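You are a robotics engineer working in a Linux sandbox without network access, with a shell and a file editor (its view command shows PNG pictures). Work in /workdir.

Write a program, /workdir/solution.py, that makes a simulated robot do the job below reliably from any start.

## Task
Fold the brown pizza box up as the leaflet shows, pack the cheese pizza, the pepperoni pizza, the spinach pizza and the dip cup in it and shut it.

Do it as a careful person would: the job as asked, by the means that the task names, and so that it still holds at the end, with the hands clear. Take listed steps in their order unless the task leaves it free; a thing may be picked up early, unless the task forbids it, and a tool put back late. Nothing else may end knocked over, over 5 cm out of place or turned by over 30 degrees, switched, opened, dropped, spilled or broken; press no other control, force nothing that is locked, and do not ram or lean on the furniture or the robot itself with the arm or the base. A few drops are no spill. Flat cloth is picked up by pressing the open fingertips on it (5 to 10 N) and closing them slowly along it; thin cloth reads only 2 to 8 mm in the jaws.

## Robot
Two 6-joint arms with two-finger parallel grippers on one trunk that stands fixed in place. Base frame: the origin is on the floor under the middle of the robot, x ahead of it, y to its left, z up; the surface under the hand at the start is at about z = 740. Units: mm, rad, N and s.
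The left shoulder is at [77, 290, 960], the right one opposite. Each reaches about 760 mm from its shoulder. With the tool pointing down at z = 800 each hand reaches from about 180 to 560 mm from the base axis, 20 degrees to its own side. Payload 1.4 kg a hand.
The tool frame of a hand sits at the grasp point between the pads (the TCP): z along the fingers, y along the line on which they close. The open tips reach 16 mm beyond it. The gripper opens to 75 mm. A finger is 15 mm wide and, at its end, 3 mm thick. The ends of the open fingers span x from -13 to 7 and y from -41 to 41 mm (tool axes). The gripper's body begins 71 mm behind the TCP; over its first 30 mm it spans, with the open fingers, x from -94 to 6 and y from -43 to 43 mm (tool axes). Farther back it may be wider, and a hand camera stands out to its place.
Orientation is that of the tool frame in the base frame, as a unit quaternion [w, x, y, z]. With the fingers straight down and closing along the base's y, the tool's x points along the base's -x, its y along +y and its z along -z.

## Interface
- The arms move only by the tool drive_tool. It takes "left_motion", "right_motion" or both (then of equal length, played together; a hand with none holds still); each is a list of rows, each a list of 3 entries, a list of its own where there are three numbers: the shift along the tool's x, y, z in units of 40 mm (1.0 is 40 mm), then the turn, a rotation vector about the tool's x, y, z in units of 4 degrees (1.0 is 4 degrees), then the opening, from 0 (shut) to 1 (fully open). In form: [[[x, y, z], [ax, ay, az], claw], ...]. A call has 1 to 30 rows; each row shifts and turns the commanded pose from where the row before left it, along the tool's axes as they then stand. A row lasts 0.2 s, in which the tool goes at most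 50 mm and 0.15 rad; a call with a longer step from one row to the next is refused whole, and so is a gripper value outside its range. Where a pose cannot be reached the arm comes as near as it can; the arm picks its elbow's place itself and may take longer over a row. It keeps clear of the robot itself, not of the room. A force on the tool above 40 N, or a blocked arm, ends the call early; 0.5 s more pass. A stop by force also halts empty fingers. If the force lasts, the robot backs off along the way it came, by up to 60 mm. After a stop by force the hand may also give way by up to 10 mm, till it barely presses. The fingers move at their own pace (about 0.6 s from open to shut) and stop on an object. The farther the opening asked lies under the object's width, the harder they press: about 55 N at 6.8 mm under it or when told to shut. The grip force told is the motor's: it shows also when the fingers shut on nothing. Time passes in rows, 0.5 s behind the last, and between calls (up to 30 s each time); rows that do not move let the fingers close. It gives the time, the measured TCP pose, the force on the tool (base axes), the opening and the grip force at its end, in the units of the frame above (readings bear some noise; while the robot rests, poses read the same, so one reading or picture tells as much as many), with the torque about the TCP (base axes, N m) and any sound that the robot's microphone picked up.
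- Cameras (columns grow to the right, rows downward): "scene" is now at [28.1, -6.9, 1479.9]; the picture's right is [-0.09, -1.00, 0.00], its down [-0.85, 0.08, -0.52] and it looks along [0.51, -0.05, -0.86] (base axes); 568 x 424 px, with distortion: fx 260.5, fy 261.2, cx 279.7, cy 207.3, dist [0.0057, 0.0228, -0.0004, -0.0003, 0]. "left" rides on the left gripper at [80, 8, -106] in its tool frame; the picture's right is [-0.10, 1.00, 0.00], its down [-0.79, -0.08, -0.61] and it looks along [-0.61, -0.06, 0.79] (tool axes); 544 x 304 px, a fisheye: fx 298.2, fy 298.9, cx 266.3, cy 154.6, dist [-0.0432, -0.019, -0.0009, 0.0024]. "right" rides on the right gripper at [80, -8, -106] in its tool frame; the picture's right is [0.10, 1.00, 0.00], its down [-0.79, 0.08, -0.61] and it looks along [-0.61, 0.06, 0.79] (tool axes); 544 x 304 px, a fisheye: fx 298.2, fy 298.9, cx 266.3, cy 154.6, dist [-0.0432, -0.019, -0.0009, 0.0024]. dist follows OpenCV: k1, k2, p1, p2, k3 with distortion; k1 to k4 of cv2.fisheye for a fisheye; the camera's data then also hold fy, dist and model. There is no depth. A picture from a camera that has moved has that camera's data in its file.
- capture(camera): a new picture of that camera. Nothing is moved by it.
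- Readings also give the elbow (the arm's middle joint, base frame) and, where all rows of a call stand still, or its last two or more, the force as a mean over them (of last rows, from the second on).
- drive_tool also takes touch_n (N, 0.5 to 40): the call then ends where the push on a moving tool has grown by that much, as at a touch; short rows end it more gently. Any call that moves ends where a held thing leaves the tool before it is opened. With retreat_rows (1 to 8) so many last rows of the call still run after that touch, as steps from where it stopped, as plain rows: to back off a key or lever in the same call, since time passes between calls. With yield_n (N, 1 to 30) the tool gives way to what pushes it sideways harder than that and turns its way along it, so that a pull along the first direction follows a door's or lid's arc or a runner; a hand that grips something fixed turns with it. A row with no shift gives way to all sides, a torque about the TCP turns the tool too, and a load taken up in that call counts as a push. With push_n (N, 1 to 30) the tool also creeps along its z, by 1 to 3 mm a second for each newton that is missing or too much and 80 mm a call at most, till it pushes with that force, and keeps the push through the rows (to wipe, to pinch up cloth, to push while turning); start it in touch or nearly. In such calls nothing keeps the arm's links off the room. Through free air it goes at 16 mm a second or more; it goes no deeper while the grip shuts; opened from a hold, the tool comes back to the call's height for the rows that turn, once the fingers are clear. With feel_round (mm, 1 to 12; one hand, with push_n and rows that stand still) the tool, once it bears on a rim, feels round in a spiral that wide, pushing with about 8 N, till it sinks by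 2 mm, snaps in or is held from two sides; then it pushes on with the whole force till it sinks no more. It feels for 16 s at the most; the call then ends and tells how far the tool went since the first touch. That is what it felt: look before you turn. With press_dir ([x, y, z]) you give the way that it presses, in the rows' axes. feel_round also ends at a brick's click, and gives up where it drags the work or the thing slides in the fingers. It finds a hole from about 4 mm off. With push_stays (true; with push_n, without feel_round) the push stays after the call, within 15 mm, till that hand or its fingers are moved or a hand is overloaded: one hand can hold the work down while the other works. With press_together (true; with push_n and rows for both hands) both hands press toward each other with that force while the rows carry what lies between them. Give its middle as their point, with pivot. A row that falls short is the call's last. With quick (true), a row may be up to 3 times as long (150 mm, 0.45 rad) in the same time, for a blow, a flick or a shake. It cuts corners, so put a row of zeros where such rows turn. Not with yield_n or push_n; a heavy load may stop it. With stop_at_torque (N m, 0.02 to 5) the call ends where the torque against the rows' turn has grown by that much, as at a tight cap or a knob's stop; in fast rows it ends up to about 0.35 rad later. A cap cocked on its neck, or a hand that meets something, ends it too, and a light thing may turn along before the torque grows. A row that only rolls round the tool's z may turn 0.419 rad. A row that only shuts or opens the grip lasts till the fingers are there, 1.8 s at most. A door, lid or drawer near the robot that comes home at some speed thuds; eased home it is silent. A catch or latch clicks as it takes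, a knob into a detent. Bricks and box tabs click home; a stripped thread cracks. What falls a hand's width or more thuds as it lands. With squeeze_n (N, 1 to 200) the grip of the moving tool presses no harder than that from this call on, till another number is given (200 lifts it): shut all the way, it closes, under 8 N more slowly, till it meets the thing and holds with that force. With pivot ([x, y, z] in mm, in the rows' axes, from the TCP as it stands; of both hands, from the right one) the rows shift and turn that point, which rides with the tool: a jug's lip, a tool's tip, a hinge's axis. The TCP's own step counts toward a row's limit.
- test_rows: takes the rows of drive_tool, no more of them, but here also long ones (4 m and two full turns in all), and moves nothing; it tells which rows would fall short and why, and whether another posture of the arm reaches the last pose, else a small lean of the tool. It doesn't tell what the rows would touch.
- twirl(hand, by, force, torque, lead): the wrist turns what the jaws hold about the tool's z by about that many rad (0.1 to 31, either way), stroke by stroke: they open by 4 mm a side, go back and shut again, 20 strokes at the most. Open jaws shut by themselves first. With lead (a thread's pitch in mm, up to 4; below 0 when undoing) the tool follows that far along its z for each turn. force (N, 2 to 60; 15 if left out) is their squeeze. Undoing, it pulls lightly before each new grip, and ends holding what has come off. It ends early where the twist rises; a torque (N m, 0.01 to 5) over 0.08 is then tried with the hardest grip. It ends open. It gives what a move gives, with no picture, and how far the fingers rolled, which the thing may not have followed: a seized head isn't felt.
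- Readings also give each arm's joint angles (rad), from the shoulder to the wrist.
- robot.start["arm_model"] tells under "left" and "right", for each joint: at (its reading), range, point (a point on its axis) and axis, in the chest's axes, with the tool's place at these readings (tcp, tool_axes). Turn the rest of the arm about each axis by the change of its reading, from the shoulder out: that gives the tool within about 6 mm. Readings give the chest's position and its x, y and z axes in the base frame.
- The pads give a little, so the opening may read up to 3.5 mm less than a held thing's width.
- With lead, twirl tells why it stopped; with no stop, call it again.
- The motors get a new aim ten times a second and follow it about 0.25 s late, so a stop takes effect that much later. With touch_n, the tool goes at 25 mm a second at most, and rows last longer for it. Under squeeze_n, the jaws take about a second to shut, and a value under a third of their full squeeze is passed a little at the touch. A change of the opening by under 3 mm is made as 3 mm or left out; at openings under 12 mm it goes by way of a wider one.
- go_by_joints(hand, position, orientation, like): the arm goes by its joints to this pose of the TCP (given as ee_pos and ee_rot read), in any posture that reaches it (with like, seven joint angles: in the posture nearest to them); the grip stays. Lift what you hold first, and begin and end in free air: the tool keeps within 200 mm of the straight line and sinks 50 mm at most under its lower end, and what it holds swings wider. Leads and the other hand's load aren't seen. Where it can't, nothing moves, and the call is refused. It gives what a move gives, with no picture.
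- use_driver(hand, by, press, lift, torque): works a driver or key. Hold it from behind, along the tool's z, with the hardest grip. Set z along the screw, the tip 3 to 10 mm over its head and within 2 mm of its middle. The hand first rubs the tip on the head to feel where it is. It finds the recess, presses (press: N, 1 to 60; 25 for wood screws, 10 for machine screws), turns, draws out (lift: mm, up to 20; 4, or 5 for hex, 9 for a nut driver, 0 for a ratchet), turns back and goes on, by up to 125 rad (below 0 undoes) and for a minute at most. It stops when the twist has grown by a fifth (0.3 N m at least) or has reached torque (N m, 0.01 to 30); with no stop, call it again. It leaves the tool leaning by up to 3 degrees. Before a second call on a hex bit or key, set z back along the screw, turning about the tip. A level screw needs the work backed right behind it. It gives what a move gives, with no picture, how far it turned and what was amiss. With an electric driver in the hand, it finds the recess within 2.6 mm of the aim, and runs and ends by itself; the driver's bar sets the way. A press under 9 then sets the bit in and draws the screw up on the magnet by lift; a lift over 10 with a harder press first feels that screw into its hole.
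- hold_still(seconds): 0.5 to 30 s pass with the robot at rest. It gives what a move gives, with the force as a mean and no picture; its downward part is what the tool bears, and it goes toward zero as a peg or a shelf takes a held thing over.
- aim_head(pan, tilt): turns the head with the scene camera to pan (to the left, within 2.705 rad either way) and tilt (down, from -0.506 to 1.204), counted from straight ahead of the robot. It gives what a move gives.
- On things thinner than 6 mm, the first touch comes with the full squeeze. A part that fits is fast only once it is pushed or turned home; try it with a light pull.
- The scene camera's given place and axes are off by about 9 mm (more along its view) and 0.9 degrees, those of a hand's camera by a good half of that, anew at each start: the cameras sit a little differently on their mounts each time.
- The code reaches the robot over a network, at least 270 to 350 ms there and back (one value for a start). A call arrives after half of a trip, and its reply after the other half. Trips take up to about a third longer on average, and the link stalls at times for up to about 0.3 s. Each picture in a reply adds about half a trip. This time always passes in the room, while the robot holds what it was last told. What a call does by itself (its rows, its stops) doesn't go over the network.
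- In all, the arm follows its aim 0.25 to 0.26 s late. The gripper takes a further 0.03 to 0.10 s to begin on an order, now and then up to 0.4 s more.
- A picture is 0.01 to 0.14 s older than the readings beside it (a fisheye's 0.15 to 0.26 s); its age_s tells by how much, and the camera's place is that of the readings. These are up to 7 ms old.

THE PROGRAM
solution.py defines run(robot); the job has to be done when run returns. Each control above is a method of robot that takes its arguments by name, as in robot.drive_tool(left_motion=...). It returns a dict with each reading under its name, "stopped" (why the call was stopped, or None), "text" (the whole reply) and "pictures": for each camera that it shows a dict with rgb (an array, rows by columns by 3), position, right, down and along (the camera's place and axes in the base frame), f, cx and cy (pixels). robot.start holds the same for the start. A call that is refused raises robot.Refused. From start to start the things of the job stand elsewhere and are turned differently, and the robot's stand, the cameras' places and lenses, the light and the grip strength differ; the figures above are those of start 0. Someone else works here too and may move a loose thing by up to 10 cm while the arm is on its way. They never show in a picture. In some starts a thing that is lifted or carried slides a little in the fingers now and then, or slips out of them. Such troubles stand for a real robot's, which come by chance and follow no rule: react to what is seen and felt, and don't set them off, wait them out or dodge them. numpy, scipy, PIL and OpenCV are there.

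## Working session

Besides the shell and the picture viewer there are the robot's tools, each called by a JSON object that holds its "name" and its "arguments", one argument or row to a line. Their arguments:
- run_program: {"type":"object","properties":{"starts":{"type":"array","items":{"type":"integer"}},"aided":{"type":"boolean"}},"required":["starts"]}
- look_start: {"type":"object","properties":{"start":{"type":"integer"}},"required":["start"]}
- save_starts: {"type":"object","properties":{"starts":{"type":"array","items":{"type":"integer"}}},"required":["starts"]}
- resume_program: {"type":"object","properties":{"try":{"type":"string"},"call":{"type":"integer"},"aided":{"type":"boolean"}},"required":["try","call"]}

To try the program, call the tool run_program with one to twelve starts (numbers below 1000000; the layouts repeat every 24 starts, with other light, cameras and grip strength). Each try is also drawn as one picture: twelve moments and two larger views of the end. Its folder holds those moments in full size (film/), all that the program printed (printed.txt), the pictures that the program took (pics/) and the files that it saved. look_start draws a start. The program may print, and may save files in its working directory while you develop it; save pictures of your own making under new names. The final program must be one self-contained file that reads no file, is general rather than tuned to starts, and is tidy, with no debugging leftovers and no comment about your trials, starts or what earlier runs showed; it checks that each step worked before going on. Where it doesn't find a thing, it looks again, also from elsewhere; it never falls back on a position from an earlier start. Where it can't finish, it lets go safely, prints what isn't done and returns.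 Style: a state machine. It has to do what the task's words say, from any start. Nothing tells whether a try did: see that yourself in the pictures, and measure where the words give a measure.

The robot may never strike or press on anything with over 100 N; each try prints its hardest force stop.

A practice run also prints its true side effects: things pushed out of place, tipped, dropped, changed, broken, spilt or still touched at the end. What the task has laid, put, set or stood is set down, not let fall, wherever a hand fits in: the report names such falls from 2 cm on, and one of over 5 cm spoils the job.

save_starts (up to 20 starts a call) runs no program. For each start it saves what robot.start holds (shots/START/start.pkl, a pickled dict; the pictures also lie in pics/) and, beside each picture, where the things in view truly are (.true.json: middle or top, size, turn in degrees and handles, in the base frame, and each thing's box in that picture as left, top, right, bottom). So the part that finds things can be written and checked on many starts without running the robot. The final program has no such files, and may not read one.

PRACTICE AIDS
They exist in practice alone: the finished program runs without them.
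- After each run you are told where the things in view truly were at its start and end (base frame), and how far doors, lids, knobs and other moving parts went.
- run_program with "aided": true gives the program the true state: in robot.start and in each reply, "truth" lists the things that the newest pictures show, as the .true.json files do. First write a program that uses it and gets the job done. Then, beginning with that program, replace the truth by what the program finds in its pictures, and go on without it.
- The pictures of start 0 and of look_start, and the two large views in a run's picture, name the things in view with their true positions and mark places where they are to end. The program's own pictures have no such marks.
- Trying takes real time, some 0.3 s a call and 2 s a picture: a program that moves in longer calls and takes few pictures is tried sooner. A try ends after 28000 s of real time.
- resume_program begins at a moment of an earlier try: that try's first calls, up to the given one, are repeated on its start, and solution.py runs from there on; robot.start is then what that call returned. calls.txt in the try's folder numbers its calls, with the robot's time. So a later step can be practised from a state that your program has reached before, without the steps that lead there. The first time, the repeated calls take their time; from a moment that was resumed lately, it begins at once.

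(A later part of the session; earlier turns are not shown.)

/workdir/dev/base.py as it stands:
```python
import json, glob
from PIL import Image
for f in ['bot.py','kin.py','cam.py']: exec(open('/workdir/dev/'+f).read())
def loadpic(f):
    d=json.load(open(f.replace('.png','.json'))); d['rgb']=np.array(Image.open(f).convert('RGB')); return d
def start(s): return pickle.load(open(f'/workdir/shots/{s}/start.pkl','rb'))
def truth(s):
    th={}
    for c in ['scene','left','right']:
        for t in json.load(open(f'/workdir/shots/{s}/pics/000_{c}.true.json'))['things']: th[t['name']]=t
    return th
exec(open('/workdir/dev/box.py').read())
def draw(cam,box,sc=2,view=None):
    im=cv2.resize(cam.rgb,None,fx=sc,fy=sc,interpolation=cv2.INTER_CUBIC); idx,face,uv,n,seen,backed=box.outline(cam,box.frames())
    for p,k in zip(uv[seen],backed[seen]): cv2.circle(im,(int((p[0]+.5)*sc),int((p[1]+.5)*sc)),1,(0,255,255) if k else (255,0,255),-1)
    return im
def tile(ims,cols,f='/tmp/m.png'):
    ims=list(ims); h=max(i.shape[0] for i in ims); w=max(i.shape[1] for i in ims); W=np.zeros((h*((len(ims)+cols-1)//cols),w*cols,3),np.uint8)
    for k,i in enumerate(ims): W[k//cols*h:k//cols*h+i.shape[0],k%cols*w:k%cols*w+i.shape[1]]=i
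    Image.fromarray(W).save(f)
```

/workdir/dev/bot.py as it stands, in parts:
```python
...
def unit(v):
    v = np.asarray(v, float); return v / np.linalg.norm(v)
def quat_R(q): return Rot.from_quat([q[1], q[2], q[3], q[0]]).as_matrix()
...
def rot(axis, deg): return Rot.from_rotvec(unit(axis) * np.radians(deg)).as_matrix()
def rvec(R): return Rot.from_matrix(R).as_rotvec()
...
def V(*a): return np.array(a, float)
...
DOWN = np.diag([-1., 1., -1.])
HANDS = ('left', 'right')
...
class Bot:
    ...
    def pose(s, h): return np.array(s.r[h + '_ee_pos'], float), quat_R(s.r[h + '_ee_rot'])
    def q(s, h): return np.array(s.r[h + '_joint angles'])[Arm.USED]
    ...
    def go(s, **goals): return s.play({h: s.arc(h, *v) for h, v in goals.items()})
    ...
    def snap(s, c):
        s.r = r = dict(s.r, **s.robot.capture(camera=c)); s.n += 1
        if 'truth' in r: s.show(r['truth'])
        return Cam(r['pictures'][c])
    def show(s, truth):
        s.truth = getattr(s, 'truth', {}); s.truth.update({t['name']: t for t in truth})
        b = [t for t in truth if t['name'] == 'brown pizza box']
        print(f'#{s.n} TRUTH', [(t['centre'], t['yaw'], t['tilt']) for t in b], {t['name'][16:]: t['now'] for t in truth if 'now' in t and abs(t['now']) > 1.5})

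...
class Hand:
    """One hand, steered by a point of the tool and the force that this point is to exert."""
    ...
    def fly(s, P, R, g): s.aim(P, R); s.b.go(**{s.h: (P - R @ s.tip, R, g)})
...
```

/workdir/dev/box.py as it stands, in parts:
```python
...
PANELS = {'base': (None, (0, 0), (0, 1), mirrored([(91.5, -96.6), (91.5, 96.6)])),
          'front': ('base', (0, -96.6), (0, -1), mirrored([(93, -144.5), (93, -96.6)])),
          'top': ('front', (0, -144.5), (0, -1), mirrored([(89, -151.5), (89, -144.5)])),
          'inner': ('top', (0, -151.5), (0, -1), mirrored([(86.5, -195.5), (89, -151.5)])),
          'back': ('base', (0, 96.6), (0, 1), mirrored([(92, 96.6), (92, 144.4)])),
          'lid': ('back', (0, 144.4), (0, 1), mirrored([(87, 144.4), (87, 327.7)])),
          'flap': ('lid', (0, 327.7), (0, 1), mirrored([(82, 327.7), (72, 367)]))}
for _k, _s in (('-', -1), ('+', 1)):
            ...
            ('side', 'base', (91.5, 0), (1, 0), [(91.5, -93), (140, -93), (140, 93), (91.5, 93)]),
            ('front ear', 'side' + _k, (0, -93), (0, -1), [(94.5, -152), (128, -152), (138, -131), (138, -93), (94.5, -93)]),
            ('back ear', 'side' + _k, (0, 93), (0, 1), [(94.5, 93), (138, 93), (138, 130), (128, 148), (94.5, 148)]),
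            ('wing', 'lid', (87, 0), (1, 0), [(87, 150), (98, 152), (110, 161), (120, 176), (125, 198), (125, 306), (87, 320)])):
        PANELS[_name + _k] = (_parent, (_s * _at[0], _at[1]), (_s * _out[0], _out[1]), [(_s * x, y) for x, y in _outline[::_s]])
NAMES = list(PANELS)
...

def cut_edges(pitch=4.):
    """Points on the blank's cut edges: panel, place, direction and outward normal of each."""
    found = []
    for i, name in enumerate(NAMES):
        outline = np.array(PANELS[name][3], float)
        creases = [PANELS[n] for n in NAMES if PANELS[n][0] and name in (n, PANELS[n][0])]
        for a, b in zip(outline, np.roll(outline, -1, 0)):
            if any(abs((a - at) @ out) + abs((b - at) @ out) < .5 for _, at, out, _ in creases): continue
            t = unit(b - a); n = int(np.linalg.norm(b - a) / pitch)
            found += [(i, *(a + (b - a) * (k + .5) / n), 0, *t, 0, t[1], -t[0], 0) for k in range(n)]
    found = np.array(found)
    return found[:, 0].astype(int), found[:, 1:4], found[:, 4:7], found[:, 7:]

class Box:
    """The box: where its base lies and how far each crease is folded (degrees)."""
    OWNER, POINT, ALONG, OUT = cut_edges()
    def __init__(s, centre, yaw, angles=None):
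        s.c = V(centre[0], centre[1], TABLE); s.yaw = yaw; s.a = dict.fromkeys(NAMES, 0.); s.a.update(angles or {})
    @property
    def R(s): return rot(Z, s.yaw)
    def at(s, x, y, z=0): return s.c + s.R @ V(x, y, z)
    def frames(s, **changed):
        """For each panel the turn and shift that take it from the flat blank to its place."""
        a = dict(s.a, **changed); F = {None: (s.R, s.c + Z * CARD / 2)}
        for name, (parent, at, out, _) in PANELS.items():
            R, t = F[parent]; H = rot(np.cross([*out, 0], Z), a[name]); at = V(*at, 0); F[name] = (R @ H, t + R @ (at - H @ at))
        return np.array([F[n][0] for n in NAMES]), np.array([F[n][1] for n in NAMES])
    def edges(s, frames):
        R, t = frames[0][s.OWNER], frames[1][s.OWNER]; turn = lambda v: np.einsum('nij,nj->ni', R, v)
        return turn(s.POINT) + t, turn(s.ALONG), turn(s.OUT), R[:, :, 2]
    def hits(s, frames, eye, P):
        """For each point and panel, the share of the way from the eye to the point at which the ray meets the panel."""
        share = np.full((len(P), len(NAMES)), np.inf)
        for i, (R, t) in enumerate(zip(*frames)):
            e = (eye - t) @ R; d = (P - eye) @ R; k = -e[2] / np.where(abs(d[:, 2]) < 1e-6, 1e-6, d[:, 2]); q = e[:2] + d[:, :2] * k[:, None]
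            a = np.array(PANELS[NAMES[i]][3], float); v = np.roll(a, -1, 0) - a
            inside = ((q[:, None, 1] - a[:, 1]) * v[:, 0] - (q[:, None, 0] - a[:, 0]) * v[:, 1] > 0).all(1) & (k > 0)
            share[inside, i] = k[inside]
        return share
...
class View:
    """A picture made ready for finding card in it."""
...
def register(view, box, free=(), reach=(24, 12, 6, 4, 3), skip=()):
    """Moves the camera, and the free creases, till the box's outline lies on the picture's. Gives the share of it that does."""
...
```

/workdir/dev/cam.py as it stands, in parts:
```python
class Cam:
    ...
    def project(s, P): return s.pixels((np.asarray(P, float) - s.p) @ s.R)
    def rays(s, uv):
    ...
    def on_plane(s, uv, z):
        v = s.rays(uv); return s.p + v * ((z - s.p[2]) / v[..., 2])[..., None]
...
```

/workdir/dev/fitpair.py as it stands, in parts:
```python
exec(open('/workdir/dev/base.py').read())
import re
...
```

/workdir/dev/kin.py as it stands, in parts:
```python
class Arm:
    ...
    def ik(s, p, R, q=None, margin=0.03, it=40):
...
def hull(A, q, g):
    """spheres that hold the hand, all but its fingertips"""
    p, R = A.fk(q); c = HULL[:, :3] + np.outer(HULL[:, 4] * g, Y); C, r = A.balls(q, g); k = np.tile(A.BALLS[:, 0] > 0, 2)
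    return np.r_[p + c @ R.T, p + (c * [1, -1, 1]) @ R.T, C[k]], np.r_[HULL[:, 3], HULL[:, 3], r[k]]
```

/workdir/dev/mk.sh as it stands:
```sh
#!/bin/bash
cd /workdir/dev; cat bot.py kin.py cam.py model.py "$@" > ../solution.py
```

View /tmp/m.png

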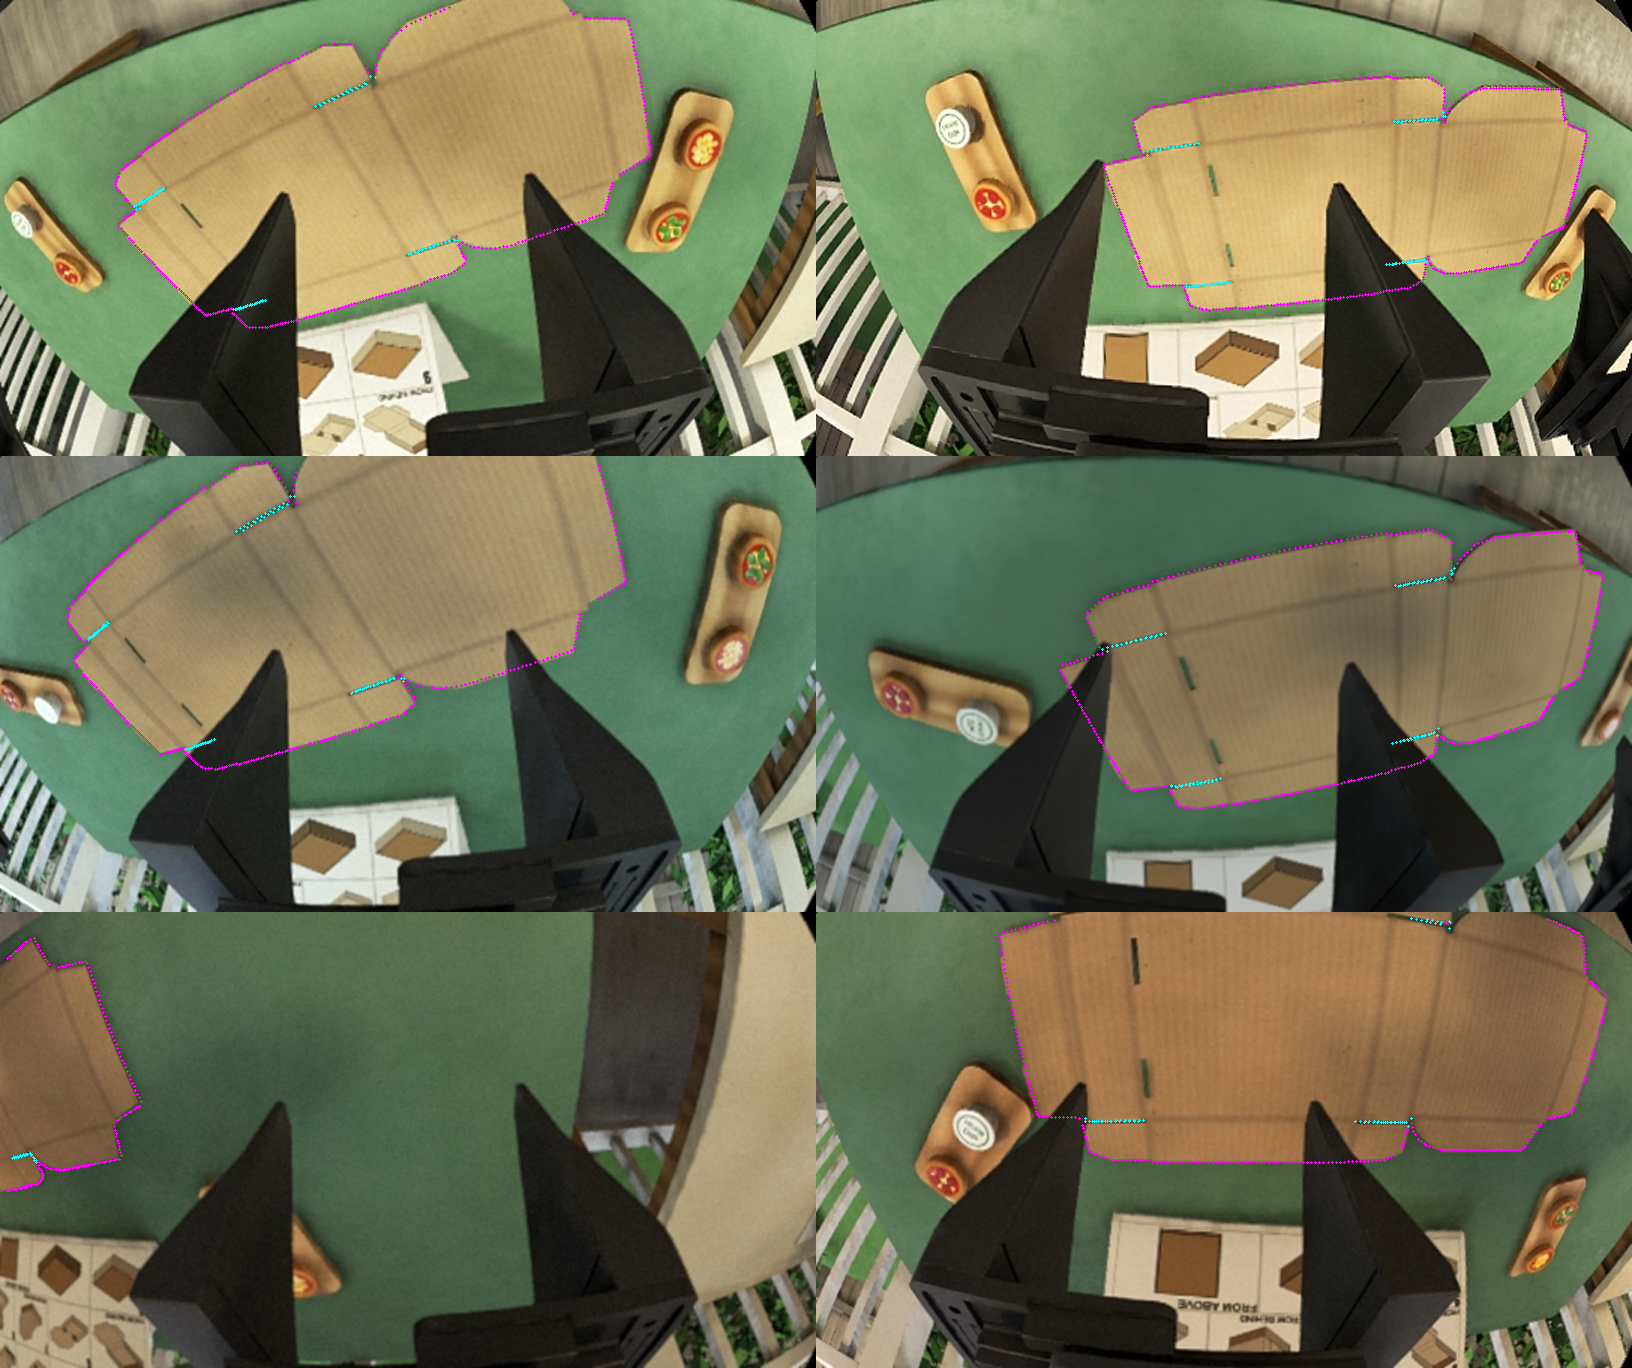

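```bash
cd /workdir/dev; python3 - <<'E'
s=open('box.py').read()
old=s[s.index('def cut_edges'):s.index('class Box')]
new='''def within(name, q):
    """Which of the flat points q lie on that panel."""
    a = np.array(PANELS[name][3], float); v = np.roll(a, -1, 0) - a
    return ((q[:, None, 1] - a[:, 1]) * v[:, 0] - (q[:, None, 0] - a[:, 0]) * v[:, 1] > 0).all(1)

def cut_edges(pitch=4.):
    """Points on the blank's cut edges: panel, place, direction and outward normal of each."""
    found = []
    for i, name in enumerate(NAMES):
        outline = np.array(PANELS[name][3], float)
        for a, b in zip(outline, np.roll(outline, -1, 0)):
            t = unit(b - a); n = int(np.linalg.norm(b - a) / pitch)
            found += [(i, *(a + (b - a) * (k + .5) / n), 0, *t, 0, t[1], -t[0], 0) for k in range(n)]
    found = np.array(found); found = found[~np.any([within(n, found[:, 1:3] + .3 * found[:, 7:9]) for n in NAMES], 0)]
    return found[:, 0].astype(int), found[:, 1:4], found[:, 4:7], found[:, 7:]

'''
s=s.replace(old,new)
s=s.replace('''            a = np.array(PANELS[NAMES[i]][3], float); v = np.roll(a, -1, 0) - a
            inside = ((q[:, None, 1] - a[:, 1]) * v[:, 0] - (q[:, None, 0] - a[:, 0]) * v[:, 1] > 0).all(1) & (k > 0)
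''','''            inside = within(NAMES[i], q) & (k > 0)
''')
s=s.replace("""            ('wing', 'lid',""","""            ('tab', 'inner', (0, -195.5), (0, -1), [(34, -198.7), (66, -198.7), (68, -195.5), (32, -195.5)]),
            ('wing', 'lid',""")
open('box.py','w').write(s)
E
cat > /tmp/b.py <<'E'
exec(open('/workdir/dev/base.py').read())
acc=[[] for _ in Box.OWNER]; qs=[]
for s in range(24):
  t=truth(s)['brown pizza box']
  for h in HANDS:
    cam=Cam(loadpic(f'/workdir/shots/{s}/pics/000_{h}.png')); box=Box(t['centre'],t['yaw'])
    v=View(cam); q=register(v,box,reach=(36,24,16,10,6,4,4)); qs.append(q)
    idx,e,ok,goal,face=v.last; P,T,N,M=box.edges(box.frames())
    G=np.array([cam.on_plane(g,741.5+f) for g,f in zip(goal,face)]); d=((G-P[idx])*N[idx]).sum(1)
    near=np.linalg.norm(P[idx]-cam.p,axis=1)<420
    for i,x,f in zip(idx[ok&near],d[ok&near],face[ok&near]): acc[i].append((x,f))
print(np.mean(qs),np.min(qs))
seg={}
for i,(o,p,t) in enumerate(zip(Box.OWNER,Box.POINT,Box.OUT)):
    sg=np.sign(p[0]) or 1; key=(NAMES[o].rstrip('+-'),round(t[0]*sg,2)+0,round(t[1],2)+0)
    seg.setdefault(key,[]).extend((abs(p[0]),p[1],x,f) for x,f in acc[i])
for k,v in seg.items():
    if len(v)<10: continue
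    v=np.array(v); u=v[:,0] if abs(k[2])>abs(k[1]) else v[:,1]; o=np.argsort(u); parts=np.array_split(v[o],3)
    print(k,len(v),[(p[:,:2].mean(0).round().tolist(),round(np.median(p[:,2]),1)) for p in parts],'top',np.median(v[v[:,3]>0,2]).round(1) if (v[:,3]>0).any() else '','bottom',np.median(v[v[:,3]<0,2]).round(1) if (v[:,3]<0).any() else '')
E
python3 /tmp/b.py 2>&1 | sed 's/np.float64//g'
```

```text
0.865443965988184 0.6915887850467289
('inner', (1.0), (-0.06)) 148 [([87.0, -188.0], (-0.2)), ([88.0, -173.0], (0.0)), ([89.0, -159.0], (0.0))] top 0.1 bottom -0.0
('inner', (0.0), (-1.0)) 192 [([9.0, -196.0], (0.2)), ([29.0, -196.0], (0.4)), ([77.0, -196.0], (0.2))] top 0.2 bottom 
('lid', (1.0), (0.0)) 37 [([87.0, 146.0], (1.5)), ([87.0, 322.0], (1.5)), ([87.0, 326.0], (0.7))] top 0.5 bottom 1.6
('lid', (0.0), (1.0)) 15 [([85.0, 328.0], (0.1)), ([85.0, 328.0], (-0.1)), ([85.0, 328.0], (0.2))] top -0.1 bottom 0.2
('flap', (0.97), (0.25)) 180 [([80.0, 335.0], (0.1)), ([77.0, 348.0], (-0.4)), ([74.0, 361.0], (-1.1))] top -0.7 bottom -0.3
('flap', (0.0), (1.0)) 383 [([10.0, 367.0], (-0.1)), ([32.0, 367.0], (-0.0)), ([58.0, 367.0], (-0.1))] top -0.1 bottom -0.1
('side', (1.0), (0.0)) 817 [([140.0, -61.0], (-0.1)), ([140.0, 1.0], (-0.1)), ([140.0, 62.0], (-0.1))] top -0.1 bottom -0.1
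('front ear', (1.0), (0.0)) 139 [([138.0, -124.0], (-0.1)), ([138.0, -111.0], (0.0)), ([138.0, -99.0], (0.1))] top 0.1 bottom -0.0
('front ear', (0.9), (-0.43)) 71 [([130.0, -148.0], (-0.3)), ([133.0, -141.0], (0.0)), ([136.0, -135.0], (0.0))] top -0.0 bottom -0.0
('front ear', (0.0), (-1.0)) 107 [([101.0, -152.0], (-0.3)), ([112.0, -152.0], (-0.2)), ([123.0, -152.0], (-0.4))] top -0.3 bottom -0.1
('back ear', (0.0), (1.0)) 95 [([105.0, 148.0], (0.1)), ([114.0, 148.0], (0.2)), ([123.0, 148.0], (0.1))] top 0.3 bottom 0.0
('back ear', (0.87), (0.49)) 70 [([136.0, 133.0], (-0.7)), ([133.0, 140.0], (-0.1)), ([130.0, 145.0], (-0.2))] top -0.2 bottom -0.3
('back ear', (1.0), (0.0)) 121 [([138.0, 99.0], (0.1)), ([138.0, 111.0], (0.1)), ([138.0, 124.0], (0.1))] top 0.1 bottom 0.1
('back ear', (-1.0), (0.0)) 10 [([94.0, 146.0], (-1.7)), ([94.0, 146.0], (-2.0)), ([94.0, 146.0], (-1.0))] top -1.7 bottom -1.9
('tab', (0.0), (-1.0)) 110 [([39.0, -199.0], (-0.1)), ([50.0, -199.0], (0.1)), ([60.0, -199.0], (-0.1))] top -0.1 bottom 
('wing', (0.35), (0.94)) 98 [([92.0, 318.0], (0.8)), ([102.0, 314.0], (0.5)), ([116.0, 309.0], (-0.2))] top 0.5 bottom 0.5
('wing', (1.0), (0.0)) 177 [([125.0, 209.0], (2.7)), ([125.0, 236.0], (2.7)), ([125.0, 285.0], (2.7))] top 2.7 bottom 2.7
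('wing', (0.98), (-0.22)) 58 [([121.0, 180.0], (-0.7)), ([122.0, 187.0], (1.5)), ([124.0, 194.0], (2.8))] top 1.4 bottom 1.5
('wing', (0.83), (-0.55)) 56 [([112.0, 164.0], (-1.6)), ([115.0, 168.0], (-1.3)), ([118.0, 173.0], (-1.3))] top -1.4 bottom -1.4
('wing', (0.6), (-0.8)) 44 [([101.0, 154.0], (-0.5)), ([104.0, 157.0], (-0.8)), ([108.0, 160.0], (-1.4))] top -0.9 bottom -1.1
('wing', (0.18), (-0.98)) 12 [([90.0, 150.0], (-0.3)), ([90.0, 150.0], (-0.3)), ([90.0, 150.0], (0.1))] top -0.3 bottom -0.3
```

```bash
cd /workdir; cat > /tmp/a.py <<'E'
exec(open('/workdir/dev/base.py').read())
ims=[]
for s in [0,2,7,9]:
  for h in HANDS:
    cam=Cam(loadpic(f'/workdir/shots/{s}/pics/000_{h}.png')); st=start(s); p=V(*st[h+'_ee_pos']); R=quat_R(st[h+'_ee_rot'])
    im=cv2.resize(cam.rgb,None,fx=3,fy=3,interpolation=cv2.INTER_CUBIC)
    for y in (-1,1):
      for P in [(7,37.6,16),(7,40.6,16),(-7,37.6,16),(7,37.6,0),(7,37.6,-30),(7,37.6,-60)]:
        u=cam.project(p+R@(V(*P)*[1,y,1])); cv2.circle(im,(int((u[0]+.5)*3),int((u[1]+.5)*3)),2,(255,0,255),-1)
    ims.append(im[270:660,390:1200])
    if s==0: print(R.T@(cam.p-p), (R.T@cam.R).round(3).tolist())
tile(ims,2)
E
python3 /tmp/a.py
```

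```text
[  80.4    7.7 -105.7] [[-0.097, -0.787, -0.609], [0.995, -0.077, -0.059], [0.0, -0.612, 0.791]]
[  77.7   -7.6 -106.4] [[0.098, -0.787, -0.608], [0.995, 0.077, 0.061], [-0.001, -0.612, 0.791]]
```

View /tmp/m.png

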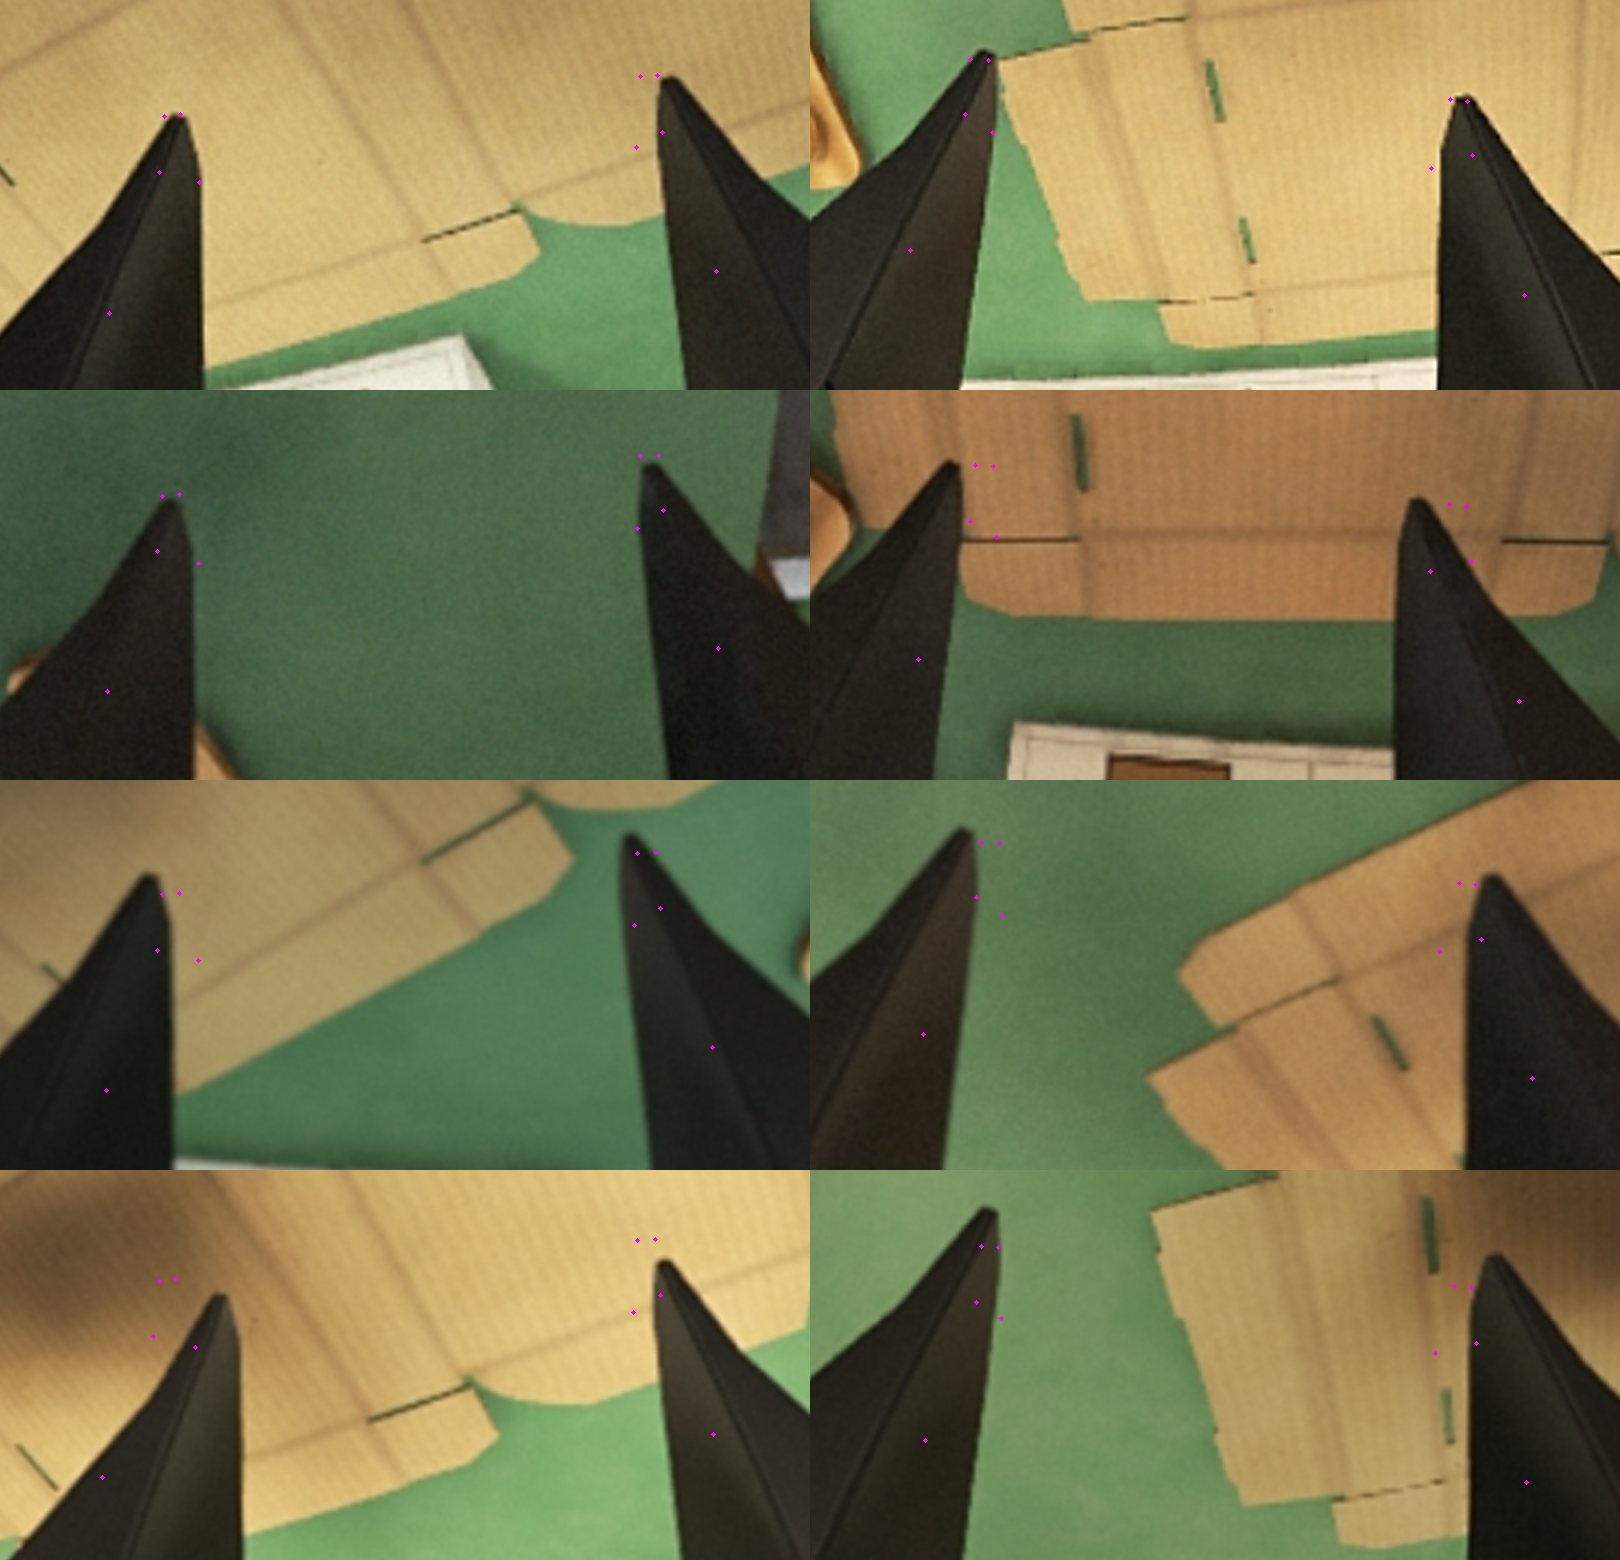

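```bash
cd /workdir/dev; python3 - <<'E'
s=open('box.py').read()
s=s.replace("[(87, 150), (98, 152), (110, 161), (120, 176), (125, 198), (125, 306), (87, 320)]","[(87, 150), (97, 152.2), (108, 161), (119, 177.5), (127.7, 199), (127.7, 304.5), (87, 321.3)]")
s=s.replace("(82, 327.7), (72, 367)","(82.5, 327.7), (70.7, 367)").replace("(86.5, -195.5)","(86.4, -195.7)").replace("(0, -195.5)","(0, -195.7)").replace("(68, -195.5), (32, -195.5)","(68, -195.7), (32, -195.7)").replace("(94.5, -152), (128, -152)","(94.5, -151.7), (128, -151.7)")
s+='''
APEX = V(6, 38.9, 16)
def camera_shift(cam, p, R):
    """How far (tool axes) the hand camera truly sits from its given place, from the open fingers' tips in its picture."""
    tips = p + (APEX * [[1, -1, 1], [1, 1, 1]]) @ R.T; seen = []
    for u, v in cam.project(tips).round().astype(int):
        crop = cv2.resize(cam.rgb[v - 22:v + 30, u - 26:u + 26].max(2), None, fx=4, fy=4, interpolation=cv2.INTER_CUBIC).astype(float)
        finger, ground = np.percentile(crop[-40:], 8), np.percentile(crop[:100], 30)
        if ground - finger < 35: return None
        _, label, stats, _ = cv2.connectedComponentsWithStats((crop < .55 * finger + .45 * ground).astype(np.uint8))
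        rows, cols = np.nonzero(label == 1 + stats[1:, 4].argmax()); top = rows < rows.min() + 10
        if rows.min() < 8 or rows.max() < len(crop) - 1 or np.ptp(cols[top]) > 44: return None
        seen.append((u - 26 + (cols[top].mean() + .5) / 4 - .5, v - 22 + rows.min() / 4 - .5))
    across = [np.eye(3) - np.outer(r, r) for r in cam.rays(seen)]
    place = np.linalg.solve(sum(across), sum(A @ t for A, t in zip(across, tips)))
    return R.T @ (place - cam.p) if max(np.linalg.norm(A @ (t - place)) for A, t in zip(across, tips)) < 1.5 else None
'''
open('box.py','w').write(s)
E
cat > /tmp/a.py <<'E'
exec(open('/workdir/dev/base.py').read())
sh=[];er=[]
for s in range(24):
  t=truth(s)['brown pizza box']; st=start(s); out=[]
  for h in HANDS:
    cam=Cam(loadpic(f'/workdir/shots/{s}/pics/000_{h}.png')); box=Box(t['centre'],t['yaw']); p=V(*st[h+'_ee_pos']); R=quat_R(st[h+'_ee_rot'])
    d=camera_shift(cam,p,R)
    if d is None: out.append('none'); continue
    sh.append(d); cam.p=cam.p+R@d; p0,R0=cam.p.copy(),cam.R.copy()
    q=register(View(cam),box,reach=(36,24,16,10,6,4,3)); D=cam.R@R0.T; e=cam.p+D@(p-p0)-p; er.append(np.r_[e,np.degrees(rvec(D))])
    out.append(f'{q:.2f} shift {d} tcp {e} rot {np.degrees(rvec(D))}')
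  if s<8: print(s,*out)
print(len(sh),np.mean(sh,0),np.std(sh,0)); print(np.mean(er,0),np.std(er,0))
E
python3 /tmp/a.py; python3 /tmp/b.py 2>&1 | sed 's/np.float64//g' | grep -E "wing|flap|^0"
```

```text
0 0.97 shift [-3.9 -2.5  5. ] tcp [-3.4 -9.5 -0.2] rot [-0.2 -3.3 -1.5] 0.95 shift [-2.7 -0.7  0.5] tcp [ 0.1 -2.7 -4.3] rot [-3.1 -1.3  0.4]
1 0.99 shift [-0.3  2.2  0.1] tcp [-6.2 -8.4  1.9] rot [-2.2 -3.8 -0.1] 0.92 shift [ 0.2 -3.   8.2] tcp [-3.4  1.3 -2.7] rot [ 1.2 -1.1 -0.9]
2 0.95 shift [-1.3 -0.1  2.3] tcp [ 1.  -3.7  0.8] rot [1.1 1.4 0.4] 0.94 shift [-0.8  6.4 -1.4] tcp [-1.5  0.7 -0.3] rot [-1.4 -0.6 -1.8]
3 0.97 shift [-8.1  6.6  8.3] tcp [-1.6 -0.6 -0.2] rot [0.1 1.3 0.5] 0.95 shift [ 5.  -1.3 -8.2] tcp [-2.8  2.7  4. ] rot [-0.3 -1.3  1.9]
4 0.98 shift [ 4.3  0.7 -4.8] tcp [ 2.6 -7.8  3.3] rot [-1.3  3.   1.4] 0.97 shift [-5.9  1.9  2.4] tcp [-2.5  1.6 -1.6] rot [-2.2 -1.9 -1. ]
5 0.94 shift [ 0.3  2.3 -2.2] tcp [-3.3  1.4 -4. ] rot [ 1.6 -0.1  1.8] 0.94 shift [-3.7 -5.2 11.2] tcp [-1.6 -0.3 -1.2] rot [-0.9 -0.2 -1.3]
6 0.98 shift [-4.1 -6.9 -2.7] tcp [ 0.5  0.1 -0.3] rot [-0.9 -2.7 -1.9] 0.88 shift [-5.1 -4.1 -0.9] tcp [ 1.5 -3.  -1.1] rot [-1.3  2.9 -5.5]
7 0.99 shift [-5.6  2.7  1.2] tcp [-2.8 -5.   2.5] rot [-0.2 -2.6  5.5] 0.77 shift [-10.5   1.1  12.6] tcp [  7.4 -13.8  -9.9] rot [-3.3  1.3 -1.8]
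46 [-2.3 -0.1  2.2] [5.  3.2 5.5]
[-1.  -0.7 -0.4 -0.3 -0.2  0.3] [3.  5.5 2.8 1.4 2.1 2.6]
0.9112287952024696 0.6894409937888198
('flap', (0.96), (0.29)) 170 [([80.0, 336.0], (0.2)), ([76.0, 349.0], (0.2)), ([73.0, 361.0], (0.1))] top 0.2 bottom 0.2
('flap', (0.0), (1.0)) 360 [([10.0, 367.0], (-0.0)), ([32.0, 367.0], (-0.0)), ([57.0, 367.0], (-0.0))] top -0.0 bottom -0.0
('wing', (0.38), (0.92)) 99 [([92.0, 319.0], (0.1)), ([102.0, 315.0], (0.0)), ([118.0, 309.0], (0.1))] top 0.0 bottom 0.1
('wing', (1.0), (0.0)) 166 [([128.0, 210.0], (-0.1)), ([128.0, 236.0], (-0.0)), ([128.0, 284.0], (-0.0))] top -0.0 bottom -0.1
('wing', (0.93), (-0.38)) 58 [([120.0, 181.0], (0.4)), ([123.0, 188.0], (1.0)), ([126.0, 195.0], (0.8))] top 0.8 bottom 0.8
('wing', (0.83), (-0.55)) 57 [([110.0, 164.0], (-0.1)), ([113.0, 169.0], (0.1)), ([117.0, 174.0], (0.1))] top 0.1 bottom -0.0
('wing', (0.62), (-0.78)) 47 [([99.0, 154.0], (-0.2)), ([103.0, 157.0], (0.1)), ([106.0, 160.0], (-0.3))] top -0.1 bottom -0.3
('wing', (0.21), (-0.98)) 14 [([90.0, 151.0], (-0.2)), ([90.0, 151.0], (-0.3)), ([92.0, 151.0], (-0.5))] top -0.3 bottom -0.3
```

```bash
cd /workdir/dev; sed -i 's/APEX = V(6, 38.9, 16)/APEX = V(6, 39.5, 16)/' box.py; sed -i 's/cat bot.py kin.py cam.py model.py/cat bot.py kin.py cam.py box.py model.py/' mk.sh
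cat > e11.py <<'E'
def run(robot):
    b = Bot(robot); b.verbose = False; rng = np.random.default_rng(1); data = []
    t = [t for t in robot.start['truth'] if t['name'] == 'brown pizza box'][0]; c = V(*t['centre'][:2], 740); B = rot(Z, t['yaw'])
    b.go(left=(V(300, 550, 950), DOWN, 1.), right=(V(300, -550, 950), DOWN, 1.))
    for h, sg in (('right', -1), ('left', 1)):
        H = Hand(b, h); n = 0
        while n < 16:
            P = c + B @ V(rng.uniform(-130, 130), rng.uniform(-150, 100) if sg < 0 else rng.uniform(0, 300), rng.uniform(70, 110))
            az = np.degrees(np.arctan2(*(P - H.base)[1::-1]))
            R = rot(Z, az) @ rot(Y, -rng.uniform(-10, 35)) @ rot(X, rng.uniform(-25, 25)) @ rot(Z, rng.uniform(-100, 100)) @ DOWN
            q, e = H.A.ik(P - 16 * R[:, 2], R, margin=.15); C, r = hull(H.A, q, 1.)
            if e > 1 or (C[:, 2] - r).min() < 775 or (C[:, 0] - r).min() < 200 or (C[:, 0] + r).max() > c[0] + 150: continue
            b.go(**{h: (b.cmd[h][0] * [1, 1, 0] + 900 * Z, b.cmd[h][1], 1.)}) if 0 else None
            H.fly(P, R, 1.); n += 1; r = dict(b.r); cam = b.snap(h)
            data.append((h, b.pose(h), b.q(h), b.r['pictures'][h], b.truth['brown pizza box']))
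        b.snap('scene')
        b.go(**{h: (V(300, 550 * sg, 950), DOWN, 1.)})
    pickle.dump(data, open('data.pkl', 'wb'))
E
./mk.sh e11.py
```

```text
(no output)
```

{"name": "run_program", "arguments": {
  "starts": [4,0],
  "aided": true
}}

```text
start 4: the program ran to its end; ended at 117 s after 69 calls; force stops 0; side effects: none; picture: runs/029_start4/film.png
truly, at the start (base frame, mm): brown pizza box middle [466.0, -72.0, 741.0], turned 5.0 degrees; cheese pizza middle [469.0, 381.0, 760.0], turned -53.0 degrees; brown pizza box inside top [466.0, -70.0, 743.0], turned 5.0 degrees; pepperoni pizza middle [594.0, -483.0, 760.0], turned 113.0 degrees; spinach pizza middle [548.0, 441.0, 760.0], turned 27.0 degrees; dip cup middle [498.0, -454.0, 762.0], turned 73.0 degrees; brown pizza box left front ear middle [362.0, -204.0, 741.0], turned to -0.0 degrees (shut 90.0, open 0.0); brown pizza box left side middle [351.0, -82.0, 741.0], turned to 0.0 degrees (shut 90.0, open 0.0); brown pizza box front wall middle [477.0, -192.0, 741.0], turned to -0.0 degrees (shut 90.0, open 0.0); brown pizza box wall top middle [479.0, -219.0, 741.0], turned to -0.0 degrees (shut 90.0, open 0.0); brown pizza box inner wall middle [482.0, -246.0, 741.0], turned to 0.0 degrees (shut 90.0, open 0.0); brown pizza box left back ear middle [340.0, 37.0, 741.0], turned to 0.0 degrees (shut 90.0, open 0.0); brown pizza box right front ear middle [592.0, -183.0, 741.0], turned to -0.0 degrees (shut 90.0, open 0.0); brown pizza box back wall middle [454.0, 49.0, 741.0], turned to -0.0 degrees (shut 90.0, open 0.0); brown pizza box right side middle [581.0, -61.0, 741.0], turned to 0.0 degrees (shut 90.0, open 0.0); brown pizza box lid flap middle [433.0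, 274.0, 741.0], turned to 0.0 degrees (shut 90.0, open 0.0)
truly, at the end (base frame, mm): brown pizza box middle [466.0, -72.0, 741.0], turned 5.0 degrees; cheese pizza middle [469.0, 381.0, 760.0], turned -53.0 degrees; brown pizza box inside top [466.0, -70.0, 743.0], turned 5.0 degrees; pepperoni pizza middle [594.0, -483.0, 760.0], turned 113.0 degrees; spinach pizza middle [548.0, 441.0, 760.0], turned 27.0 degrees; dip cup middle [498.0, -454.0, 762.0], turned 73.0 degrees; serving board middle [508.0, 411.0, 746.0], turned -53.0 degrees; serving board middle [546.0, -468.0, 746.0], turned 73.0 degrees; brown pizza box lid flap middle [433.0, 274.0, 741.0], turned to 0.0 degrees (shut 90.0, open 0.0); brown pizza box left front ear middle [362.0, -204.0, 741.0], turned to -0.0 degrees (shut 90.0, open 0.0); brown pizza box inner wall middle [482.0, -246.0, 741.0], turned to 0.0 degrees (shut 90.0, open 0.0); brown pizza box wall top middle [479.0, -219.0, 741.0], turned to -0.0 degrees (shut 90.0, open 0.0); brown pizza box left lid wing middle [338.0, 157.0, 741.0], turned to 0.0 degrees (shut 90.0, open 0.0)
truly, parts that move: brown pizza box left front ear turns from 90 (shut) to 0 (open) degrees: -0 at the start, -0 to -0 on the way, -0 at the end; brown pizza box left side turns from 90 (shut) to 0 (open) degrees: 0 at the start, 0 to 0 on the way, 0 at the end; brown pizza box front wall turns from 90 (shut) to 0 (open) degrees: -0 at the start, -0 to -0 on the way, -0 at the end; brown pizza box wall top turns from 90 (shut) to 0 (open) degrees: -0 at the start, -0 to -0 on the way, -0 at the end; brown pizza box inner wall turns from 90 (shut) to 0 (open) degrees: 0 at the start, 0 to 0 on the way, 0 at the end; brown pizza box left back ear turns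 from 90 (shut) to 0 (open) degrees: 0 at the start, 0 to 0 on the way, 0 at the end; brown pizza box right front ear turns from 90 (shut) to 0 (open) degrees: -0 at the start, -0 to -0 on the way, -0 at the end; brown pizza box back wall turns from 90 (shut) to 0 (open) degrees: -0 at the start, -0 to -0 on the way, -0 at the end
#3 TRUTH [([466.0, -72.0, 741.0], 5.0, 0)] {}
#5 TRUTH [([466.0, -72.0, 741.0], 5.0, 0)] {}
#7 TRUTH [([466.0, -72.0, 741.0], 5.0, 0)] {}
#9 TRUTH [([466.0, -72.0, 741.0], 5.0, 0)] {}
#11 TRUTH [([466.0, -72.0, 741.0], 5.0, 0)] {}
#13 TRUTH [([466.0, -72.0, 741.0], 5.0, 0)] {}
#15 TRUTH [([466.0, -72.0, 741.0], 5.0, 0)] {}
#17 TRUTH [([466.0, -72.0, 741.0], 5.0, 0)] {}
#19 TRUTH [([466.0, -72.0, 741.0], 5.0, 0)] {}
#21 TRUTH [([466.0, -72.0, 741.0], 5.0, 0)] {}
#23 TRUTH [([466.0, -72.0, 741.0], 5.0, 0)] {}
#25 TRUTH [([466.0, -72.0, 741.0], 5.0, 0)] {}
#27 TRUTH [([466.0, -72.0, 741.0], 5.0, 0)] {}
#29 TRUTH [([466.0, -72.0, 741.0], 5.0, 0)] {}
#31 TRUTH [([466.0, -72.0, 741.0], 5.0, 0)] {}
#33 TRUTH [([466.0, -72.0, 741.0], 5.0, 0)] {}
#34 TRUTH [([466.0, -72.0, 741.0], 5.0, 0)] {}
#37 TRUTH [([466.0, -72.0, 741.0], 5.0, 0)] {}
#39 TRUTH [([466.0, -72.0, 741.0], 5.0, 0)] {}
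#41 TRUTH [([466.0, -72.0, 741.0], 5.0, 0)] {}
#43 TRUTH [([466.0, -72.0, 741.0], 5.0, 0)] {}
#45 TRUTH [([466.0, -72.0, 741.0], 5.0, 0)] {}
#47 TRUTH [([466.0, -72.0, 741.0], 5.0, 0)] {}
#49 TRUTH [([466.0, -72.0, 741.0], 5.0, 0)] {}
#51 TRUTH [([466.0, -72.0, 741.0], 5.0, 0)] {}
#53 TRUTH [([466.0, -72.0, 741.0], 5.0, 0)] {}
#55 TRUTH [([466.0, -72.0, 741.0], 5.0, 0)] {}
#57 TRUTH [([466.0, -72.0, 741.0], 5.0, 0)] {}
#59 TRUTH [([466.0, -72.0, 741.0], 5.0, 0)] {}
#61 TRUTH [([466.0, -72.0, 741.0], 5.0, 0)] {}
#63 TRUTH [([466.0, -72.0, 741.0], 5.0, 0)] {}
#65 TRUTH [([466.0, -72.0, 741.0], 5.0, 0)] {}
#67 TRUTH [([466.0, -72.0, 741.0], 5.0, 0)] {}
#68 TRUTH [([466.0, -72.0, 741.0], 5.0, 0)] {}

start 0: the program ran to its end; ended at 110 s after 69 calls; force stops 0; side effects: none; picture: runs/029_start0/film.png
truly, at the start (base frame, mm): brown pizza box middle [489.0, -39.0, 741.0], turned 17.0 degrees; cheese pizza middle [430.0, 383.0, 760.0], turned -99.0 degrees; brown pizza box inside top [489.0, -37.0, 743.0], turned 17.0 degrees; pepperoni pizza middle [512.0, -386.0, 760.0], turned 147.0 degrees; spinach pizza middle [528.0, 368.0, 760.0], turned -19.0 degrees; dip cup middle [416.0, -415.0, 762.0], turned 107.0 degrees; brown pizza box left lid wing middle [318.0, 160.0, 741.0], turned to 0.0 degrees (shut 90.0, open 0.0); brown pizza box left back ear middle [344.0, 43.0, 741.0], turned to 0.0 degrees (shut 90.0, open 0.0); brown pizza box lid middle [420.0, 187.0, 741.0], turned to 0.0 degrees (shut 90.0, open 0.0); brown pizza box back wall middle [454.0, 77.0, 741.0], turned to -0.0 degrees (shut 90.0, open 0.0); brown pizza box left side middle [378.0, -72.0, 741.0], turned to 0.0 degrees (shut 90.0, open 0.0); brown pizza box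 left front ear middle [414.0, -189.0, 741.0], turned to -0.0 degrees (shut 90.0, open 0.0); brown pizza box lid flap middle [388.0, 294.0, 741.0], turned to 0.0 degrees (shut 90.0, open 0.0); brown pizza box right lid wing middle [521.0, 221.0, 741.0], turned to 0.0 degrees (shut 90.0, open 0.0); brown pizza box right back ear middle [565.0, 110.0, 741.0], turned to 0.0 degrees (shut 90.0, open 0.0); brown pizza box front wall middle [524.0, -154.0, 741.0], turned to -0.0 degrees (shut 90.0, open 0.0)
truly, at the end (base frame, mm): brown pizza box middle [489.0, -39.0, 741.0], turned 17.0 degrees; cheese pizza middle [430.0, 383.0, 760.0], turned -99.0 degrees; brown pizza box inside top [489.0, -37.0, 743.0], turned 17.0 degrees; pepperoni pizza middle [512.0, -386.0, 760.0], turned 147.0 degrees; spinach pizza middle [528.0, 368.0, 760.0], turned -19.0 degrees; dip cup middle [416.0, -415.0, 762.0], turned 107.0 degrees; serving board middle [464.0, -400.0, 746.0], turned 107.0 degrees; serving board middle [479.0, 376.0, 746.0], turned -99.0 degrees; brown pizza box lid flap middle [388.0, 294.0, 741.0], turned to 0.0 degrees (shut 90.0, open 0.0); brown pizza box left front ear middle [414.0, -189.0, 741.0], turned to -0.0 degrees (shut 90.0, open 0.0); brown pizza box lid middle [420.0, 187.0, 741.0], turned to 0.0 degrees (shut 90.0, open 0.0); brown pizza box left lid wing middle [318.0, 160.0, 741.0], turned to 0.0 degrees (shut 90.0, open 0.0)
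truly, parts that move: brown pizza box left lid wing turns from 90 (shut) to 0 (open) degrees: 0 at the start, 0 to 0 on the way, 0 at the end; brown pizza box left back ear turns from 90 (shut) to 0 (open) degrees: 0 at the start, 0 to 0 on the way, 0 at the end; brown pizza box lid turns from 90 (shut) to 0 (open) degrees: 0 at the start, 0 to 0 on the way, 0 at the end; brown pizza box back wall turns from 90 (shut) to 0 (open) degrees: -0 at the start, -0 to -0 on the way, -0 at the end; brown pizza box left side turns from 90 (shut) to 0 (open) degrees: 0 at the start, 0 to 0 on the way, 0 at the end; brown pizza box left front ear turns from 90 (shut) to 0 (open) degrees: -0 at the start, -0 to -0 on the way, -0 at the end; brown pizza box lid flap turns from 90 (shut) to 0 (open) degrees: 0 at the start, 0 to 0 on the way, 0 at the end; brown pizza box right lid wing turns from 90 (shut) to 0 (open) degrees: 0 at the start, 0 to 0 on the way, 0 at the end
#3 TRUTH [([489.0, -39.0, 741.0], 17.0, 0)] {}
#5 TRUTH [([489.0, -39.0, 741.0], 17.0, 0)] {}
#7 TRUTH [([489.0, -39.0, 741.0], 17.0, 0)] {}
#9 TRUTH [([489.0, -39.0, 741.0], 17.0, 0)] {}
#11 TRUTH [([489.0, -39.0, 741.0], 17.0, 0)] {}
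#13 TRUTH [([489.0, -39.0, 741.0], 17.0, 0)] {}
#15 TRUTH [([489.0, -39.0, 741.0], 17.0, 0)] {}
#17 TRUTH [([489.0, -39.0, 741.0], 17.0, 0)] {}
#19 TRUTH [([489.0, -39.0, 741.0], 17.0, 0)] {}
#21 TRUTH [([489.0, -39.0, 741.0], 17.0, 0)] {}
#23 TRUTH [([489.0, -39.0, 741.0], 17.0, 0)] {}
#25 TRUTH [([489.0, -39.0, 741.0], 17.0, 0)] {}
#27 TRUTH [([489.0, -39.0, 741.0], 17.0, 0)] {}
#29 TRUTH [([489.0, -39.0, 741.0], 17.0, 0)] {}
#31 TRUTH [([489.0, -39.0, 741.0], 17.0, 0)] {}
#33 TRUTH [([489.0, -39.0, 741.0], 17.0, 0)] {}
#34 TRUTH [([489.0, -39.0, 741.0], 17.0, 0)] {}
#37 TRUTH [([489.0, -39.0, 741.0], 17.0, 0)] {}
#39 TRUTH [([489.0, -39.0, 741.0], 17.0, 0)] {}
#41 TRUTH [([489.0, -39.0, 741.0], 17.0, 0)] {}
#43 TRUTH [([489.0, -39.0, 741.0], 17.0, 0)] {}
#45 TRUTH [([489.0, -39.0, 741.0], 17.0, 0)] {}
#47 TRUTH [([489.0, -39.0, 741.0], 17.0, 0)] {}
#49 TRUTH [([489.0, -39.0, 741.0], 17.0, 0)] {}
#51 TRUTH [([489.0, -39.0, 741.0], 17.0, 0)] {}
#53 TRUTH [([489.0, -39.0, 741.0], 17.0, 0)] {}
#55 TRUTH [([489.0, -39.0, 741.0], 17.0, 0)] {}
#57 TRUTH [([489.0, -39.0, 741.0], 17.0, 0)] {}
#59 TRUTH [([489.0, -39.0, 741.0], 17.0, 0)] {}
#61 TRUTH [([489.0, -39.0, 741.0], 17.0, 0)] {}
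#63 TRUTH [([489.0, -39.0, 741.0], 17.0, 0)] {}
#65 TRUTH [([489.0, -39.0, 741.0], 17.0, 0)] {}
#67 TRUTH [([489.0, -39.0, 741.0], 17.0, 0)] {}
#68 TRUTH [([489.0, -39.0, 741.0], 17.0, 0)] {}
```

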